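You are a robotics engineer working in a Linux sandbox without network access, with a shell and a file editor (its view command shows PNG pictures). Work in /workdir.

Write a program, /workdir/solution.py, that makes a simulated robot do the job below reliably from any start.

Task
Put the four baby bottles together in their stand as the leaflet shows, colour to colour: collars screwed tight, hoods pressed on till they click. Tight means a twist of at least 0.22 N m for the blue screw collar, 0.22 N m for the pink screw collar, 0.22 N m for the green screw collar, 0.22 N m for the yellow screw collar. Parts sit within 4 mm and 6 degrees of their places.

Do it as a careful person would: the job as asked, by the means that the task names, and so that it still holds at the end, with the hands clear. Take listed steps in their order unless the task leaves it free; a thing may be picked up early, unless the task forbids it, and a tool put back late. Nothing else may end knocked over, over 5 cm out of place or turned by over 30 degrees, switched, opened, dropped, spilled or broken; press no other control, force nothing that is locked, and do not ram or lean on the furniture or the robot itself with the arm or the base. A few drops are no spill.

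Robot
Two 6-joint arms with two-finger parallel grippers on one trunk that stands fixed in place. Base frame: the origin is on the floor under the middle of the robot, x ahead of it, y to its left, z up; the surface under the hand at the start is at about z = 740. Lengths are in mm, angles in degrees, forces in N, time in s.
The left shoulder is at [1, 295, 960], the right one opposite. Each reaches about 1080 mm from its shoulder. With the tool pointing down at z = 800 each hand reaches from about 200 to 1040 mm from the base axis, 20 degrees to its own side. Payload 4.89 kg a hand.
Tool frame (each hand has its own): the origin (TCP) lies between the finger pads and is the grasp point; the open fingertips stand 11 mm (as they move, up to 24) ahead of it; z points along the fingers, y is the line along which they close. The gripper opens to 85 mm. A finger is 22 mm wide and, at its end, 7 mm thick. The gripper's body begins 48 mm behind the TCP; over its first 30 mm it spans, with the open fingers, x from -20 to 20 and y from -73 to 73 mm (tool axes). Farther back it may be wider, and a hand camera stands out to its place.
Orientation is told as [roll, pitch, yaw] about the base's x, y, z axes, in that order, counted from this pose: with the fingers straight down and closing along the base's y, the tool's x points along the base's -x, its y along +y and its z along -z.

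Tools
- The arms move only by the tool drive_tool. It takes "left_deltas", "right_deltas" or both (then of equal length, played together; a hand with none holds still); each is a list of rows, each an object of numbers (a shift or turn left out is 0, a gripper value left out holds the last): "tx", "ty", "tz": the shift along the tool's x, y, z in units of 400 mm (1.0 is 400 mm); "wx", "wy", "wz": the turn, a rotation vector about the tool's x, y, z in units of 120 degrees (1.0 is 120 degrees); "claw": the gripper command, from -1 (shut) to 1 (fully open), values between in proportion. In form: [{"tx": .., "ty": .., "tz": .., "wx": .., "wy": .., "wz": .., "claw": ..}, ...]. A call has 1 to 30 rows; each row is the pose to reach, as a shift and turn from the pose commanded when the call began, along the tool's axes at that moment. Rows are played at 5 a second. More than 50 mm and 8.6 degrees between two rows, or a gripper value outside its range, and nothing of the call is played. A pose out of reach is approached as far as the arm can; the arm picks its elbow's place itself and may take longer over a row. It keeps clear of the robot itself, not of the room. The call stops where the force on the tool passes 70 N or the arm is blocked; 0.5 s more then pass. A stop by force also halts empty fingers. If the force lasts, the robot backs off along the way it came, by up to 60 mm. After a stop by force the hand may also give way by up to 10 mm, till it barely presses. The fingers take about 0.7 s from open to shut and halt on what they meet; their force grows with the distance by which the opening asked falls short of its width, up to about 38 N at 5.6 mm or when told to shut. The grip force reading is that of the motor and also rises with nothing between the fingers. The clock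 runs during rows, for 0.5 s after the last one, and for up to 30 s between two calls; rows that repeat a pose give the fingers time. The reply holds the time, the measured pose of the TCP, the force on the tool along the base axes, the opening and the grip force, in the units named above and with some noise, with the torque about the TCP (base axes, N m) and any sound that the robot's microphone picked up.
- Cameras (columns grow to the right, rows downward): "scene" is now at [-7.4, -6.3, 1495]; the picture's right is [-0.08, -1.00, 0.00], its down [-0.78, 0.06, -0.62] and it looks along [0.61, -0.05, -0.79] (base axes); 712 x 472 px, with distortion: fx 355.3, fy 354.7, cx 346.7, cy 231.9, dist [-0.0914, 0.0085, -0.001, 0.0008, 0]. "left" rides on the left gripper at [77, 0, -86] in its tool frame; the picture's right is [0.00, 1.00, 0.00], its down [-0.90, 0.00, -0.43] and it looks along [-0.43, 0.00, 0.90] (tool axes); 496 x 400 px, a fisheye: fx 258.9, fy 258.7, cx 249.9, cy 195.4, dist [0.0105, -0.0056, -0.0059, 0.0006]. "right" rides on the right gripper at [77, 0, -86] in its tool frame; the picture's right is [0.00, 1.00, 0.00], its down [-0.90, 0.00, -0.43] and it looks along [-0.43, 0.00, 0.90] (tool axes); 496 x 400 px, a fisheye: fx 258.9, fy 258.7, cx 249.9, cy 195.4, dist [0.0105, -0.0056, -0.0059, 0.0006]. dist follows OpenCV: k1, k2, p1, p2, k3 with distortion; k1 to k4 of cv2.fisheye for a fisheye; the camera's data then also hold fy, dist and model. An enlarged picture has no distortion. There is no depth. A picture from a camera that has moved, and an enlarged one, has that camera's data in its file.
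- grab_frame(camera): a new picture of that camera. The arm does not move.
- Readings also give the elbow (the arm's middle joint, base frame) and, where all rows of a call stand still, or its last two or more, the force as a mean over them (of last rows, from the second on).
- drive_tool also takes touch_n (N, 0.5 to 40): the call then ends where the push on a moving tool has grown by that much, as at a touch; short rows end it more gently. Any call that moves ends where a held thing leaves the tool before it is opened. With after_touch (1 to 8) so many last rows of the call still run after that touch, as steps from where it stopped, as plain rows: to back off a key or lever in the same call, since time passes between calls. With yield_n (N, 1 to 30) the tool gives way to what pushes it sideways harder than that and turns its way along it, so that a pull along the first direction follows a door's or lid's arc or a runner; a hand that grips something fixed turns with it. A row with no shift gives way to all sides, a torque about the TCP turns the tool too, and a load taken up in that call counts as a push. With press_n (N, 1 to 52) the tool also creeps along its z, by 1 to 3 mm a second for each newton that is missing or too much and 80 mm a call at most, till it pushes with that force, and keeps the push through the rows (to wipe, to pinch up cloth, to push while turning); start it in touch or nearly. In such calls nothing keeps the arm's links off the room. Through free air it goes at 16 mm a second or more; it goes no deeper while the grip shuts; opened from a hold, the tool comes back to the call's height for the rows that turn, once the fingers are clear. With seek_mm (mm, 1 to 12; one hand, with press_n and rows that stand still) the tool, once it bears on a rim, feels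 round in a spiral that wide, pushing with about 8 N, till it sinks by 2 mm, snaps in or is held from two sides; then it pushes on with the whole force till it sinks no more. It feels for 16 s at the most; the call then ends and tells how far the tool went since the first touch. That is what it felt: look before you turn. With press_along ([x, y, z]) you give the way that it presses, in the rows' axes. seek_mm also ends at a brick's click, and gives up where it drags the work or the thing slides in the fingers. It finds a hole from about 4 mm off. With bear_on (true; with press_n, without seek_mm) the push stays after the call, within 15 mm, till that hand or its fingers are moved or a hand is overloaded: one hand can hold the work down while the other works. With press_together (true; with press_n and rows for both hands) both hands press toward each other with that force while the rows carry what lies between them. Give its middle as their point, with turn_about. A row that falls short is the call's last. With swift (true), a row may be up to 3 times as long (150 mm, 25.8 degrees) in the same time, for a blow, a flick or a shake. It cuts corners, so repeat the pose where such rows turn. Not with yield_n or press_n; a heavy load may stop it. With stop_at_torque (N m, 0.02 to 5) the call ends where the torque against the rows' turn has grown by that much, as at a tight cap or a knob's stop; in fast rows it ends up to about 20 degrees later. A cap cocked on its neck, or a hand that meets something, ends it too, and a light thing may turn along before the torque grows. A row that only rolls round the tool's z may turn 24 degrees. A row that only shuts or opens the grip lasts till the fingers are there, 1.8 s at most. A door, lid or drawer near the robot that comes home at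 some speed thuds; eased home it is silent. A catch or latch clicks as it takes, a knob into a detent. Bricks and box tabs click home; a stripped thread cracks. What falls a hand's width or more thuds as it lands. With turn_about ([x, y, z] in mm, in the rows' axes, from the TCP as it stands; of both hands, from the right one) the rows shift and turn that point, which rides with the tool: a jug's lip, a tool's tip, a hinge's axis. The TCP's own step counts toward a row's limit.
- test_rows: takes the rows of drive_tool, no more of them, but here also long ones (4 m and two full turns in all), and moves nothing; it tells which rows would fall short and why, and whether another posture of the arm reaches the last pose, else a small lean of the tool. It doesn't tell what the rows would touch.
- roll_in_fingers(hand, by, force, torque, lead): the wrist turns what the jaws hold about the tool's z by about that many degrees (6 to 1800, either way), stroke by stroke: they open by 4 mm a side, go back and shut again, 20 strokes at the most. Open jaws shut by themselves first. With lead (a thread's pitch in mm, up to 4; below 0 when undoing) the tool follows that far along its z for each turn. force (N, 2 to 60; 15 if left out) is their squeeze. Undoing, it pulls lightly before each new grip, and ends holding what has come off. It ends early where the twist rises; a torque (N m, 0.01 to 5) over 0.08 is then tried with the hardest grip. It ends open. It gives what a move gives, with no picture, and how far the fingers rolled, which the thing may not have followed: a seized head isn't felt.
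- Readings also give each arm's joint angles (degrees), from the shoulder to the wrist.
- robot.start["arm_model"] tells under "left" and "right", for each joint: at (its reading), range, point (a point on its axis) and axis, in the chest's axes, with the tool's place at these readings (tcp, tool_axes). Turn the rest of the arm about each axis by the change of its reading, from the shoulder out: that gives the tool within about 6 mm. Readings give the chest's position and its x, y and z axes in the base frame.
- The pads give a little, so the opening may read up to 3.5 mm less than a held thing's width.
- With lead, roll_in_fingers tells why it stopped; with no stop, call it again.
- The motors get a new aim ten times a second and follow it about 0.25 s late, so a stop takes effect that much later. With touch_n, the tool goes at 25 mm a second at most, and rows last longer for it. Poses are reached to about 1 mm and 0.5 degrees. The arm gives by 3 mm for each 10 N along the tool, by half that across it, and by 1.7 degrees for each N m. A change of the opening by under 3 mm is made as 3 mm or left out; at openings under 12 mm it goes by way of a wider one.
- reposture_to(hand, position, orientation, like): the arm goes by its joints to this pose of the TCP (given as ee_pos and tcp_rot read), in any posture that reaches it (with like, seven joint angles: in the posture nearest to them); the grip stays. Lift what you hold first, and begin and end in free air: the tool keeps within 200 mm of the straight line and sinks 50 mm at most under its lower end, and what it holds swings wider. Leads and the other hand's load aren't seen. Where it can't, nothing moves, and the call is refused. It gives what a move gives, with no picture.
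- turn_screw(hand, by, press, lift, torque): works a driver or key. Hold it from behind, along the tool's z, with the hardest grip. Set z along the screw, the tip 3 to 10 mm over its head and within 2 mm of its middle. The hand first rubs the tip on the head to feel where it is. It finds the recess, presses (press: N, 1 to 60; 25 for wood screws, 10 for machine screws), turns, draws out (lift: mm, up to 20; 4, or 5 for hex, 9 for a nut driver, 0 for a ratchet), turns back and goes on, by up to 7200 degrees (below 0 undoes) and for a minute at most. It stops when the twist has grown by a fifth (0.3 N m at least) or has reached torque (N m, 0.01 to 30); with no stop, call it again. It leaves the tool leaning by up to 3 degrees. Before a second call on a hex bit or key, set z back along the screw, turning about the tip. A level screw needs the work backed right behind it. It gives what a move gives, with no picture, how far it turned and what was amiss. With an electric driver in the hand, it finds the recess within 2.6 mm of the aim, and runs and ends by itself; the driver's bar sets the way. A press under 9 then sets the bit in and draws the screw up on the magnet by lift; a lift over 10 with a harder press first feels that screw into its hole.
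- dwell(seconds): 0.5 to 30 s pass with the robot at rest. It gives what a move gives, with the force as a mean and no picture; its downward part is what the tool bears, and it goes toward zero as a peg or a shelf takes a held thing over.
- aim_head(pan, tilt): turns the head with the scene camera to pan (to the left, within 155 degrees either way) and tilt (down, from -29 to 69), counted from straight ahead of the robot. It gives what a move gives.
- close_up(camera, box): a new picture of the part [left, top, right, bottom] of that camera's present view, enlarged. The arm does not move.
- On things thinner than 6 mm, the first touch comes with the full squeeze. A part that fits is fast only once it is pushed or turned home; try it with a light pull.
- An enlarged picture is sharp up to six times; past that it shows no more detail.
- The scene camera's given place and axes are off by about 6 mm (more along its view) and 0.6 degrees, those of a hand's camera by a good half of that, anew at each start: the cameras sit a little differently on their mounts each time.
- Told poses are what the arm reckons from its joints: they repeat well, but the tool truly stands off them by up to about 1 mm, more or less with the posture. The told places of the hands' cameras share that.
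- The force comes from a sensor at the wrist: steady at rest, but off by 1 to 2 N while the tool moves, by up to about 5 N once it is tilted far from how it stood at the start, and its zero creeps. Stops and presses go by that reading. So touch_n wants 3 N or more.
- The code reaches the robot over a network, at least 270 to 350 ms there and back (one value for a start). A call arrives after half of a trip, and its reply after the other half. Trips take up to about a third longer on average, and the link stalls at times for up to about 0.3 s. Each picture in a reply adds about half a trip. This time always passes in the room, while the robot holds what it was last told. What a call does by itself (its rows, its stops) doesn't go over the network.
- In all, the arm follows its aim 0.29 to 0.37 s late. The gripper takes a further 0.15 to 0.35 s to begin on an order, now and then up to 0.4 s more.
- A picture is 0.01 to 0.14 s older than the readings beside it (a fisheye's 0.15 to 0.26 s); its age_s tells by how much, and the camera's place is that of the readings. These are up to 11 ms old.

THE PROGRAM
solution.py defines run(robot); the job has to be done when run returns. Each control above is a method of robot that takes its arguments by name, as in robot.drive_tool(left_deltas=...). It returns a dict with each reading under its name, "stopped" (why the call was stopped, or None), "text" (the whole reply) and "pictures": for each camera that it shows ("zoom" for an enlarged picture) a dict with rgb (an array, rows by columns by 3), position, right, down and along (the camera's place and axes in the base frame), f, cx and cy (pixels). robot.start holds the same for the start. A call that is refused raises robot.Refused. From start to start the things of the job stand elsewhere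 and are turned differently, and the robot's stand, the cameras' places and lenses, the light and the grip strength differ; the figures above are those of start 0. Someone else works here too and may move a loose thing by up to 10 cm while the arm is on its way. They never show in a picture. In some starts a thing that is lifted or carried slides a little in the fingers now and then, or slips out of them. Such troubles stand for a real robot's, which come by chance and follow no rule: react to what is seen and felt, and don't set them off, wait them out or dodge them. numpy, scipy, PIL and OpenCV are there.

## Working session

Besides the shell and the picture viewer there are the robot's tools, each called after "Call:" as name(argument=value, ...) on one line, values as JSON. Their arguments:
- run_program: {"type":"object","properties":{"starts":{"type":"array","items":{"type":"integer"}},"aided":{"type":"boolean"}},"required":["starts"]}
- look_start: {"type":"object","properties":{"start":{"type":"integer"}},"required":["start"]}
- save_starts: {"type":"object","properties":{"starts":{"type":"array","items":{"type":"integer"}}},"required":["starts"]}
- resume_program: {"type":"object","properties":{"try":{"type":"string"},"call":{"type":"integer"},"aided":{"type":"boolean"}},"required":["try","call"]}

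Start 0 reads:
t: 0.0
left_ee_pos: [559.5, 34.5, 1055.0]
left_tcp_rot: [0.0, 0.0, 0.0]
left_contact_force: [0.0, 0.0, 0.0]
left_wrist_torque: [0.0, 0.0, 0.0]
left_finger_gap: 85.1
left_grip_force: 0.0
left_joint angles: [25.4, 17.9, 0.0, 82.0, 99.9, 90.0, 25.4]
left_elbow: [174.9, 358.0, 1363.9]
right_ee_pos: [440.2, -347.7, 1022.4]
right_tcp_rot: [0.0, 0.0, 0.0]
right_contact_force: [0.0, 0.0, 0.0]
right_wrist_torque: [0.0, 0.0, 0.0]
right_finger_gap: 85.1
right_grip_force: 0.1
right_joint angles: [-9.5, -15.7, 0.0, 121.2, 105.5, 90.0, -9.5]
right_elbow: [-52.0, -393.9, 1369.1]
chest position: [-0.0, 0.2, 959.9]
chest axes: [[1.0, 0.0, 0.0], [0.0, 1.0, 0.0], [0.0, 0.0, 1.0]]
head pan, tilt: [-4.6, 51.9]
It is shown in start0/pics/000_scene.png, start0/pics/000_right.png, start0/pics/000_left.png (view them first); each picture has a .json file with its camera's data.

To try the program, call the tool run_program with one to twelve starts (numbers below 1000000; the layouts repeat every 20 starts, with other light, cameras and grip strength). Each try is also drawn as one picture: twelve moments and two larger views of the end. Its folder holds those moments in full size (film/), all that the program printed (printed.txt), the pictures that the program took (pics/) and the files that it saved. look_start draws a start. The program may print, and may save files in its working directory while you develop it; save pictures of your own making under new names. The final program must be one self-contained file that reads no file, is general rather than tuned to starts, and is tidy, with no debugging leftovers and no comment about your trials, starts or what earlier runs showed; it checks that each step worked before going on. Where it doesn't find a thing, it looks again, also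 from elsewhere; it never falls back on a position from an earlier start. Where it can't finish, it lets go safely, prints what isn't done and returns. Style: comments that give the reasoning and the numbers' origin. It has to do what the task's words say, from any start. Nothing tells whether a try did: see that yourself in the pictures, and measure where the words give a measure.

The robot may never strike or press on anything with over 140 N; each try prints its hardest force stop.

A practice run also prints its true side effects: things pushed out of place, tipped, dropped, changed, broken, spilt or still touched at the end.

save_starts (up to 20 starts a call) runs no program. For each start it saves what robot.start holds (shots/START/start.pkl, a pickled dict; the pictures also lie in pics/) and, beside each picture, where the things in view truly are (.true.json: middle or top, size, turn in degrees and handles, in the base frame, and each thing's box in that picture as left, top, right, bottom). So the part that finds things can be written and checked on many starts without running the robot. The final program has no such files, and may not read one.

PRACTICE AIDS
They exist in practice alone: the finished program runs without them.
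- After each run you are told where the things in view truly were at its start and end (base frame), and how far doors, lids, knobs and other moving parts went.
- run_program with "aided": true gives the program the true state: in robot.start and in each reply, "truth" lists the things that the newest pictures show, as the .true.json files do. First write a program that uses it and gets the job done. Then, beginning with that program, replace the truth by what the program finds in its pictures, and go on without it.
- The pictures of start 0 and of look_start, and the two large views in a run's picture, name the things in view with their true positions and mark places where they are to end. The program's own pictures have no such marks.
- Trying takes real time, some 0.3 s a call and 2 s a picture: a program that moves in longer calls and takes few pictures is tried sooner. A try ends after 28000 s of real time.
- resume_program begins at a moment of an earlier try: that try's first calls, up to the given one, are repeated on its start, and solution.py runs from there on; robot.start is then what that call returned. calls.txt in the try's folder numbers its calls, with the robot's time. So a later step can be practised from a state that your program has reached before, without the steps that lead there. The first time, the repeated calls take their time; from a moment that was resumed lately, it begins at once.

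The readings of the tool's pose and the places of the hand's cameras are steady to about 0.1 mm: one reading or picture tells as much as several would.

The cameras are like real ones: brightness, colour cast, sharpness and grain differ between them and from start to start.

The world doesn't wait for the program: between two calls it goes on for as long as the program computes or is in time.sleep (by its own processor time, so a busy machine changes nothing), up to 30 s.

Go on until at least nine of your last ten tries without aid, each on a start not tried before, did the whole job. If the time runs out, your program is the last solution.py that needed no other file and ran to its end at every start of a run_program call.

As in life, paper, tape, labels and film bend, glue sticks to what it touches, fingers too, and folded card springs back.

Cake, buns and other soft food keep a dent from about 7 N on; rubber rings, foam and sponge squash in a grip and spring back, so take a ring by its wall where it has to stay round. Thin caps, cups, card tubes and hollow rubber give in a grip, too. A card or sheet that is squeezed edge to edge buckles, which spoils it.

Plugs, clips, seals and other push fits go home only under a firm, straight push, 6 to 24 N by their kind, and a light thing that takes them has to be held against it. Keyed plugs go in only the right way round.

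```bash
cd /workdir; ls -laR . | head -50; cat start0/pics/*.json; nproc; free -g; python3 -c "import cv2, scipy, numpy; print(cv2.__version__, scipy.__version__, numpy.__version__)"
```

```text
.:
total 16
drwxr-xr-x  4 agent agent 4096 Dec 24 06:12 .
drwxr-xr-x 22 root  root  4096 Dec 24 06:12 ..
drwxr-xr-x  2 agent agent 4096 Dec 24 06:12 pics
drwxr-xr-x  3 agent agent 4096 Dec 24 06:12 start0

./pics:
total 8
drwxr-xr-x 2 agent agent 4096 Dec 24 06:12 .
drwxr-xr-x 4 agent agent 4096 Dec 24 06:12 ..

./start0:
total 12
drwxr-xr-x 3 agent agent 4096 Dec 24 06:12 .
drwxr-xr-x 4 agent agent 4096 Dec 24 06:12 ..
drwxr-xr-x 2 agent agent 4096 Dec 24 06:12 pics

./start0/pics:
total 1088
drwxr-xr-x 2 agent agent   4096 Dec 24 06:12 .
drwxr-xr-x 3 agent agent   4096 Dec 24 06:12 ..
-rw-r--r-- 1 agent agent    267 Jan  1  1970 000_left.json
-rw-r--r-- 1 agent agent 268275 Jan  1  1970 000_left.png
-rw-r--r-- 1 agent agent    270 Jan  1  1970 000_right.json
-rw-r--r-- 1 agent agent 277879 Jan  1  1970 000_right.png
-rw-r--r-- 1 agent agent    272 Jan  1  1970 000_scene.json
-rw-r--r-- 1 agent agent 540863 Jan  1  1970 000_scene.png
{"position": [483.2, 33.9, 1140.7], "right": [0.002, 1.0, -0.0], "down": [0.9032, -0.0017, 0.4292], "along": [0.4292, -0.0009, -0.9032], "f": 258.9, "cx": 249.9, "cy": 195.4, "fy": 258.7, "dist": [0.0105, -0.0056, -0.0059, 0.0006], "model": "fisheye", "age_s": 0.181}{"position": [363.0, -347.7, 1108.9], "right": [0.0026, 1.0, -0.0004], "down": [0.903, -0.0022, 0.4297], "along": [0.4297, -0.0015, -0.903], "f": 258.9, "cx": 249.9, "cy": 195.4, "fy": 258.7, "dist": [0.0105, -0.0056, -0.0059, 0.0006], "model": "fisheye", "age_s": 0.21}{"position": [-7.4, -6.3, 1495.0], "right": [-0.0809, -0.9967, 0.0], "down": [-0.7844, 0.0637, -0.6169], "along": [0.6149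, -0.0499, -0.787], "f": 355.3, "cx": 346.7, "cy": 231.9, "fy": 354.7, "dist": [-0.0914, 0.0085, -0.001, 0.0008, 0], "model": "radial", "age_s": 0.047}2
               total        used        free      shared  buff/cache   available
Mem:               3           0           3           0           0           3
Swap:              0           0           0
4.12.0 1.16.1 2.3.5
```

View /workdir/start0/pics/000_scene.png

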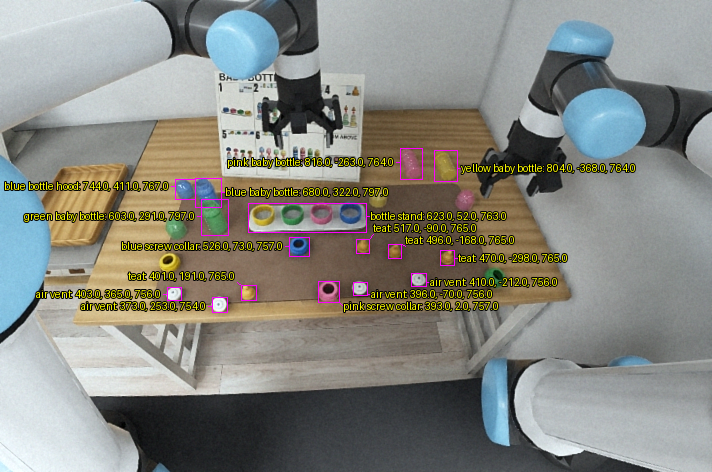

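View /workdir/start0/pics/000_right.png

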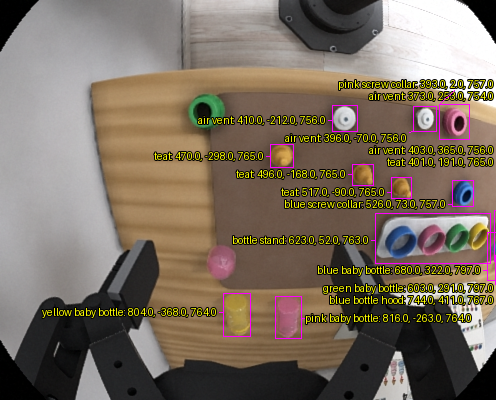

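View /workdir/start0/pics/000_left.png

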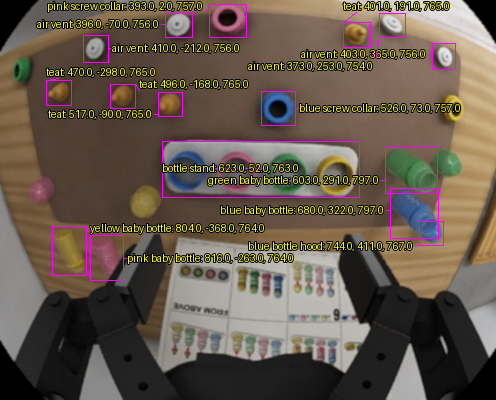

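Call:
save_starts(starts=[0,1,2,3,4,5,6,7,8,9,10,11,12,13,14,15,16,17,18,19])

```text
shots/0: start.pkl, pics/000_scene.true.json, pics/000_right.true.json, pics/000_left.true.json
shots/1: start.pkl, pics/000_scene.true.json, pics/000_right.true.json, pics/000_left.true.json
shots/2: start.pkl, pics/000_scene.true.json, pics/000_right.true.json, pics/000_left.true.json
shots/3: start.pkl, pics/000_scene.true.json, pics/000_right.true.json, pics/000_left.true.json
shots/4: start.pkl, pics/000_scene.true.json, pics/000_right.true.json, pics/000_left.true.json
shots/5: start.pkl, pics/000_scene.true.json, pics/000_right.true.json, pics/000_left.true.json
shots/6: start.pkl, pics/000_scene.true.json, pics/000_right.true.json, pics/000_left.true.json
shots/7: start.pkl, pics/000_scene.true.json, pics/000_right.true.json, pics/000_left.true.json
shots/8: start.pkl, pics/000_scene.true.json, pics/000_right.true.json, pics/000_left.true.json
shots/9: start.pkl, pics/000_scene.true.json, pics/000_right.true.json, pics/000_left.true.json
shots/10: start.pkl, pics/000_scene.true.json, pics/000_right.true.json, pics/000_left.true.json
shots/11: start.pkl, pics/000_scene.true.json, pics/000_right.true.json, pics/000_left.true.json
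shots/12: start.pkl, pics/000_scene.true.json, pics/000_right.true.json, pics/000_left.true.json
shots/13: start.pkl, pics/000_scene.true.json, pics/000_right.true.json, pics/000_left.true.json
shots/14: start.pkl, pics/000_scene.true.json, pics/000_right.true.json, pics/000_left.true.json
shots/15: start.pkl, pics/000_scene.true.json, pics/000_right.true.json, pics/000_left.true.json
shots/16: start.pkl, pics/000_scene.true.json, pics/000_right.true.json, pics/000_left.true.json
shots/17: start.pkl, pics/000_scene.true.json, pics/000_right.true.json, pics/000_left.true.json
shots/18: start.pkl, pics/000_scene.true.json, pics/000_right.true.json, pics/000_left.true.json
shots/19: start.pkl, pics/000_scene.true.json, pics/000_right.true.json, pics/000_left.true.json
```

```bash
cd /workdir; ls -R shots | head -30; cat shots/0/pics/*scene.true.json
```

```text
shots:
0
1
10
11
12
13
14
15
16
17
18
19
2
3
4
5
6
7
8
9

shots/0:
pics
start.pkl

shots/0/pics:
000_left.json
000_left.png
000_left.true.json
{"time_s": 0.0, "things": [{"name": "bottle stand", "centre": [623.0, 52.0, 763.0], "size": [316.0, 88.0, 32.0], "yaw": 88.0, "tilt": 0, "foot_top_z": [747.0, 779.0], "box": [248, 203, 366, 232]}, {"name": "blue baby bottle", "centre": [680.0, 322.0, 797.0], "size": [48.0, 48.0, 100.0], "yaw": -69.0, "tilt": 0, "foot_top_z": [747.0, 847.0], "box": [195, 178, 221, 207]}, {"name": "air vent", "centre": [403.0, 365.0, 756.0], "size": [34.0, 34.0, 18.0], "yaw": 61.0, "tilt": 0, "foot_top_z": [747.0, 765.0], "box": [167, 287, 181, 300]}, {"name": "teat", "centre": [401.0, 191.0, 765.0], "size": [34.0, 32.0, 36.0], "yaw": 60.0, "tilt": 0, "foot_top_z": [747.0, 783.0], "box": [241, 285, 256, 300]}, {"name": "pink baby bottle", "centre": [816.0, -263.0, 764.0], "size": [48.0, 48.0,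 100.0], "yaw": -86.0, "tilt": 90, "foot_top_z": [731.0, 797.0], "box": [400, 148, 422, 179]}, {"name": "air vent", "centre": [373.0, 253.0, 754.0], "size": [34.0, 34.0, 18.0], "yaw": 77.0, "tilt": 28, "foot_top_z": [736.0, 771.0], "box": [212, 297, 227, 312]}, {"name": "teat", "centre": [496.0, -168.0, 765.0], "size": [34.0, 32.0, 36.0], "yaw": -56.0, "tilt": 0, "foot_top_z": [747.0, 783.0], "box": [388, 244, 401, 258]}, {"name": "green baby bottle", "centre": [603.0, 291.0, 797.0], "size": [48.0, 48.0, 100.0], "yaw": -138.0, "tilt": 0, "foot_top_z": [747.0, 847.0], "box": [201, 199, 228, 235]}, {"name": "air vent", "centre": [410.0, -212.0, 756.0], "size": [34.0, 34.0, 18.0], "yaw": -15.0, "tilt": 0, "foot_top_z": [747.0, 765.0], "box": [411, 273, 426, 286]}, {"name": "teat", "centre": [517.0, -90.0, 765.0], "size": [34.0, 32.0, 36.0], "yaw": 121.0, "tilt": 0, "foot_top_z": [747.0, 783.0], "box": [356, 239, 369, 253]}, {"name": "yellow baby bottle", "centre": [804.0, -368.0, 764.0], "size": [48.0, 48.0, 100.0], "yaw": -87.0, "tilt": 90, "foot_top_z": [730.0, 797.0], "box": [434, 150, 457, 181]}, {"name": "air vent", "centre": [396.0, -70.0, 756.0], "size": [34.0, 34.0, 18.0], "yaw": -123.0, "tilt": 0, "foot_top_z": [747.0, 765.0], "box": [353, 282, 367, 295]}, {"name": "teat", "centre": [470.0, -298.0, 765.0], "size": [34.0, 32.0, 36.0], "yaw": -88.0, "tilt": 0, "foot_top_z": [747.0, 783.0], "box": [440, 250, 454, 265]}, {"name": "blue screw collar", "centre": [526.0, 73.0, 757.0], "size": [48.0, 48.0, 21.0], "yaw": 140.0, "tilt": 0, "foot_top_z": [747.0, 768.0], "box": [289, 237, 309, 256]}, {"name": "blue bottle hood", "centre": [744.0, 411.0, 767.0], "size": [48.0, 48.0, 46.0], "yaw": 88.0, "tilt": 12, "foot_top_z": [738.0, 797.0], "box": [175, 179, 195, 199]}, {"name":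 "pink screw collar", "centre": [393.0, 2.0, 757.0], "size": [48.0, 48.0, 21.0], "yaw": 157.0, "tilt": 0, "foot_top_z": [747.0, 768.0], "box": [318, 281, 339, 302]}]}
```

```bash
cd /workdir; python3 -c "
import pickle, json, numpy as np
s=pickle.load(open('shots/0/start.pkl','rb'))
for k,v in s.items():
    if k=='pictures':
        for c,p in v.items(): print(c,{kk:(vv.shape if hasattr(vv,'shape') else vv) for kk,vv in p.items()})
    else: print(k, v)
"
python3 - <<'E'
import json
for i in range(20):
    T={}
    for c in ['scene','left','right']:
        for t in json.load(open(f'/workdir/shots/{i}/pics/000_{c}.true.json'))['things']:
            T[(t['name'],tuple(t['centre']))]=t
    print('---',i,len(T))
    if i<4:
      for k in sorted(T): t=T[k]; print('  ',t['name'],t['centre'],t['size'],t['yaw'],t['tilt'],t['foot_top_z'], {kk:v for kk,v in t.items() if kk not in ('name','centre','size','yaw','tilt','foot_top_z','box')})
E
```

```text
stopped None
text t: 0.0
left_ee_pos: [559.5, 34.5, 1055.0]
left_tcp_rot: [0.0, 0.0, 0.0]
left_contact_force: [0.0, 0.0, 0.0]
left_wrist_torque: [0.0, 0.0, 0.0]
left_finger_gap: 85.1
left_grip_force: 0.0
left_joint angles: [25.4, 17.9, 0.0, 82.0, 99.9, 90.0, 25.4]
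left_elbow: [174.9, 358.0, 1363.9]
right_ee_pos: [440.2, -347.7, 1022.4]
right_tcp_rot: [0.0, 0.0, 0.0]
right_contact_force: [0.0, 0.0, 0.0]
right_wrist_torque: [0.0, 0.0, 0.0]
right_finger_gap: 85.1
right_grip_force: 0.1
right_joint angles: [-9.5, -15.7, 0.0, 121.2, 105.5, 90.0, -9.5]
right_elbow: [-52.0, -393.9, 1369.1]
chest position: [-0.0, 0.2, 959.9]
chest axes: [[1.0, 0.0, 0.0], [0.0, 1.0, 0.0], [0.0, 0.0, 1.0]]
head pan, tilt: [-4.6, 51.9]
t 0.0
left_ee_pos [559.5, 34.5, 1055.0]
left_tcp_rot [0.0, 0.0, 0.0]
left_contact_force [0.0, 0.0, 0.0]
left_wrist_torque [0.0, 0.0, 0.0]
left_finger_gap 85.1
left_grip_force 0.0
left_joint angles [25.4, 17.9, 0.0, 82.0, 99.9, 90.0, 25.4]
left_elbow [174.9, 358.0, 1363.9]
right_ee_pos [440.2, -347.7, 1022.4]
right_tcp_rot [0.0, 0.0, 0.0]
right_contact_force [0.0, 0.0, 0.0]
right_wrist_torque [0.0, 0.0, 0.0]
right_finger_gap 85.1
right_grip_force 0.1
right_joint angles [-9.5, -15.7, 0.0, 121.2, 105.5, 90.0, -9.5]
right_elbow [-52.0, -393.9, 1369.1]
chest position [-0.0, 0.2, 959.9]
chest axes [[1.0, 0.0, 0.0], [0.0, 1.0, 0.0], [0.0, 0.0, 1.0]]
head pan, tilt [-4.6, 51.9]
scene {'position': (3,), 'right': (3,), 'down': (3,), 'along': (3,), 'f': 355.3, 'cx': 346.7, 'cy': 231.9, 'fy': 354.7, 'dist': (5,), 'model': 'radial', 'age_s': 0.047, 'rgb': (472, 712, 3)}
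right {'position': (3,), 'right': (3,), 'down': (3,), 'along': (3,), 'f': 258.9, 'cx': 249.9, 'cy': 195.4, 'fy': 258.7, 'dist': (4,), 'model': 'fisheye', 'age_s': 0.21, 'rgb': (400, 496, 3)}
left {'position': (3,), 'right': (3,), 'down': (3,), 'along': (3,), 'f': 258.9, 'cx': 249.9, 'cy': 195.4, 'fy': 258.7, 'dist': (4,), 'model': 'fisheye', 'age_s': 0.181, 'rgb': (400, 496, 3)}
arm_model {'left': {'at': [25.4, 17.87, 0.0, 82.04, 99.9, 90.0, 25.39], 'range': [[-170.0, 170.0], [-95.0, 112.0], [0.0, 0.0], [2.0, 164.0], [-66.0, 273.0], [-170.0, 170.0], [-175.0, 175.0]], 'point': [[60.0, 420.0, 0.0], [0.8, 295.3, 0.0], [0.8, 295.3, 0.0], [174.8, 357.7, 404.5], [523.6, 192.1, 337.1], [469.1, 77.4, 337.1], [559.5, 34.5, 237.1]], 'axis': [[0.0, 0.0, -1.0], [0.429, 0.9033, 0.0], [0.0, 0.0, 0.0], [0.429, 0.9033, 0.0], [-0.429, -0.9033, 0.0], [0.9033, -0.429, -0.0001], [0.0001, -0.0001, 1.0]], 'slides': [False, False, False, False, False, False, False], 'tcp': [559.4, 34.5, 95.0], 'tool_axes': [[-1.0, 0.0002, 0.0001], [0.0002, 1.0, 0.0001], [-0.0001, 0.0001, -1.0]]}, 'right': {'at': [-9.48, -15.68, 0.0, 121.2, 105.53, 90.02, -9.45], 'range': [[-170.0, 170.0], [-95.0, 112.0], [0.0, 0.0], [2.0, 164.0], [-66.0, 273.0], [-170.0, 170.0], [-175.0, 175.0]], 'point': [[60.0, -420.0, 0.0], [82.7, -283.9, 0.0], [82.7, -283.9, 0.0], [-52.1, -394.2, 409.2], [320.4, -456.4, 304.3], [341.3, -331.1, 304.3], [440.0, -347.6, 204.3]], 'axis': [[0.0, 0.0, 1.0], [0.1647, 0.9863, 0.0], [0.0, 0.0, 0.0], [0.1647, 0.9863, 0.0], [-0.1647, -0.9863, 0.0], [-0.9863, 0.1647, -0.0002], [0.0002, -0.0003, -1.0]], 'slides': [False, False, False, False, False, False, False], 'tcp': [440.0, -347.7, 62.3], 'tool_axes': [[-1.0, 0.0005, -0.0002], [0.0005, 1.0, -0.0003], [0.0002, -0.0003, -1.0]]}}
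--- 0 16
   air vent [373.0, 253.0, 754.0] [34.0, 34.0, 18.0] 77.0 28 [736.0, 771.0] {}
   air vent [396.0, -70.0, 756.0] [34.0, 34.0, 18.0] -123.0 0 [747.0, 765.0] {}
   air vent [403.0, 365.0, 756.0] [34.0, 34.0, 18.0] 61.0 0 [747.0, 765.0] {}
   air vent [410.0, -212.0, 756.0] [34.0, 34.0, 18.0] -15.0 0 [747.0, 765.0] {}
   blue baby bottle [680.0, 322.0, 797.0] [48.0, 48.0, 100.0] -69.0 0 [747.0, 847.0] {}
   blue bottle hood [744.0, 411.0, 767.0] [48.0, 48.0, 46.0] 88.0 12 [738.0, 797.0] {}
   blue screw collar [526.0, 73.0, 757.0] [48.0, 48.0, 21.0] 140.0 0 [747.0, 768.0] {}
   bottle stand [623.0, 52.0, 763.0] [316.0, 88.0, 32.0] 88.0 0 [747.0, 779.0] {}
   green baby bottle [603.0, 291.0, 797.0] [48.0, 48.0, 100.0] -138.0 0 [747.0, 847.0] {}
   pink baby bottle [816.0, -263.0, 764.0] [48.0, 48.0, 100.0] -86.0 90 [731.0, 797.0] {}
   pink screw collar [393.0, 2.0, 757.0] [48.0, 48.0, 21.0] 157.0 0 [747.0, 768.0] {}
   teat [401.0, 191.0, 765.0] [34.0, 32.0, 36.0] 60.0 0 [747.0, 783.0] {}
   teat [470.0, -298.0, 765.0] [34.0, 32.0, 36.0] -88.0 0 [747.0, 783.0] {}
   teat [496.0, -168.0, 765.0] [34.0, 32.0, 36.0] -56.0 0 [747.0, 783.0] {}
   teat [517.0, -90.0, 765.0] [34.0, 32.0, 36.0] 121.0 0 [747.0, 783.0] {}
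   yellow baby bottle [804.0, -368.0, 764.0] [48.0, 48.0, 100.0] -87.0 90 [730.0, 797.0] {}
--- 1 16
   air vent [337.0, 332.0, 756.0] [34.0, 34.0, 18.0] -15.0 0 [747.0, 765.0] {}
   air vent [338.0, -73.0, 756.0] [34.0, 34.0, 18.0] -38.0 0 [747.0, 765.0] {}
   air vent [427.0, -154.0, 756.0] [34.0, 34.0, 18.0] -21.0 0 [747.0, 765.0] {}
   air vent [455.0, 8.0, 756.0] [34.0, 34.0, 18.0] -90.0 0 [747.0, 765.0] {}
   blue baby bottle [687.0, 364.0, 797.0] [48.0, 48.0, 100.0] 70.0 0 [747.0, 847.0] {}
   blue bottle hood [556.0, 429.0, 769.0] [48.0, 48.0, 46.0] 95.0 15 [739.0, 798.0] {}
   blue screw collar [390.0, -404.0, 757.0] [48.0, 48.0, 21.0] 44.0 16 [737.0, 776.0] {}
   bottle stand [540.0, 10.0, 763.0] [316.0, 88.0, 32.0] -90.0 0 [747.0, 779.0] {}
   green baby bottle [662.0, 57.0, 797.0] [48.0, 48.0, 100.0] -112.0 0 [747.0, 847.0] {}
   pink baby bottle [654.0, -157.0, 797.0] [48.0, 48.0, 100.0] -157.0 0 [747.0, 847.0] {}
   pink screw collar [417.0, 417.0, 757.0] [48.0, 48.0, 21.0] -100.0 0 [747.0, 768.0] {}
   teat [319.0, -6.0, 762.0] [34.0, 32.0, 36.0] 43.0 19 [738.0, 787.0] {}
   teat [341.0, 110.0, 765.0] [34.0, 32.0, 36.0] -109.0 0 [747.0, 783.0] {}
   teat [404.0, 326.0, 765.0] [34.0, 32.0, 36.0] 30.0 0 [747.0, 783.0] {}
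   teat [407.0, -1.0, 765.0] [34.0, 32.0, 36.0] -170.0 0 [747.0, 783.0] {}
   yellow baby bottle [635.0, -270.0, 797.0] [48.0, 48.0, 100.0] 31.0 0 [747.0, 847.0] {}
--- 2 16
   air vent [322.0, 131.0, 753.0] [34.0, 34.0, 18.0] 11.0 24 [737.0, 769.0] {}
   air vent [363.0, 325.0, 756.0] [34.0, 34.0, 18.0] -166.0 0 [747.0, 765.0] {}
   air vent [432.0, -410.0, 753.0] [34.0, 34.0, 18.0] 177.0 22 [738.0, 768.0] {}
   air vent [500.0, -405.0, 754.0] [34.0, 34.0, 18.0] 37.0 34 [733.0, 775.0] {}
   blue baby bottle [644.0, 280.0, 797.0] [48.0, 48.0, 100.0] -61.0 0 [747.0, 847.0] {}
   blue bottle hood [705.0, 412.0, 767.0] [48.0, 48.0, 46.0] -17.0 10 [738.0, 795.0] {}
   blue screw collar [433.0, -176.0, 757.0] [48.0, 48.0, 21.0] -54.0 0 [747.0, 768.0] {}
   bottle stand [540.0, 10.0, 763.0] [316.0, 88.0, 32.0] -90.0 0 [747.0, 779.0] {}
   green baby bottle [561.0, 225.0, 797.0] [48.0, 48.0, 100.0] -153.0 0 [747.0, 847.0] {}
   pink baby bottle [654.0, -270.0, 797.0] [48.0, 48.0, 100.0] 21.0 0 [747.0, 847.0] {}
   pink screw collar [531.0, 381.0, 757.0] [48.0, 48.0, 21.0] -167.0 0 [747.0, 768.0] {}
   teat [321.0, -109.0, 763.0] [34.0, 32.0, 36.0] -105.0 22 [739.0, 787.0] {}
   teat [356.0, 73.0, 765.0] [34.0, 32.0, 36.0] -35.0 0 [747.0, 783.0] {}
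   teat [381.0, 166.0, 765.0] [34.0, 32.0, 36.0] -4.0 0 [747.0, 783.0] {}
   teat [449.0, 56.0, 765.0] [34.0, 32.0, 36.0] 30.0 0 [747.0, 783.0] {}
   yellow baby bottle [664.0, -372.0, 797.0] [48.0, 48.0, 100.0] 94.0 0 [747.0, 847.0] {}
--- 3 16
   air vent [340.0, 289.0, 756.0] [34.0, 34.0, 18.0] -13.0 0 [747.0, 765.0] {}
   air vent [367.0, 25.0, 756.0] [34.0, 34.0, 18.0] 81.0 0 [747.0, 765.0] {}
   air vent [502.0, -389.0, 756.0] [34.0, 34.0, 18.0] 121.0 0 [747.0, 765.0] {}
   air vent [531.0, -229.0, 756.0] [34.0, 34.0, 18.0] -178.0 0 [747.0, 765.0] {}
   blue baby bottle [767.0, 359.0, 764.0] [48.0, 48.0, 100.0] 86.0 90 [732.0, 796.0] {}
   blue bottle hood [657.0, 60.0, 770.0] [48.0, 48.0, 46.0] -3.0 0 [747.0, 793.0] {}
   blue screw collar [527.0, -319.0, 757.0] [48.0, 48.0, 21.0] 135.0 0 [747.0, 768.0] {}
   bottle stand [540.0, 10.0, 763.0] [316.0, 88.0, 32.0] -90.0 0 [747.0, 779.0] {}
   green baby bottle [635.0, 489.0, 764.0] [48.0, 48.0, 100.0] -177.0 90 [735.0, 792.0] {}
   pink baby bottle [658.0, -170.0, 797.0] [48.0, 48.0, 100.0] -179.0 0 [747.0, 847.0] {}
   pink screw collar [409.0, 152.0, 757.0] [48.0, 48.0, 21.0] 112.0 0 [747.0, 768.0] {}
   teat [321.0, -177.0, 763.0] [34.0, 32.0, 36.0] 1.0 21 [740.0, 786.0] {}
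   teat [331.0, -232.0, 765.0] [34.0, 32.0, 36.0] 14.0 0 [747.0, 783.0] {}
   teat [365.0, -47.0, 765.0] [34.0, 32.0, 36.0] -1.0 0 [747.0, 783.0] {}
   teat [455.0, -82.0, 765.0] [34.0, 32.0, 36.0] -70.0 0 [747.0, 783.0] {}
   yellow baby bottle [605.0, -300.0, 797.0] [48.0, 48.0, 100.0] -70.0 0 [747.0, 847.0] {}
--- 4 16
--- 5 16
--- 6 16
--- 7 16
--- 8 16
--- 9 16
--- 10 16
--- 11 16
--- 12 16
--- 13 16
--- 14 16
--- 15 16
--- 16 16
--- 17 16
--- 18 16
--- 19 16
```

```bash
cd /workdir; mkdir -p dev; python3 - <<'E'
import pickle, cv2, numpy as np
for g in range(5):
    ims=[pickle.load(open(f'shots/{i}/start.pkl','rb'))['pictures']['scene']['rgb'] for i in range(4*g,4*g+4)]
    ims=[cv2.resize(im,(712,472)) for im in ims]
    m=np.vstack([np.hstack(ims[:2]),np.hstack(ims[2:])])
    cv2.imwrite(f'dev/m{g}.png',m[...,::-1])
E
```

```text
(no output)
```

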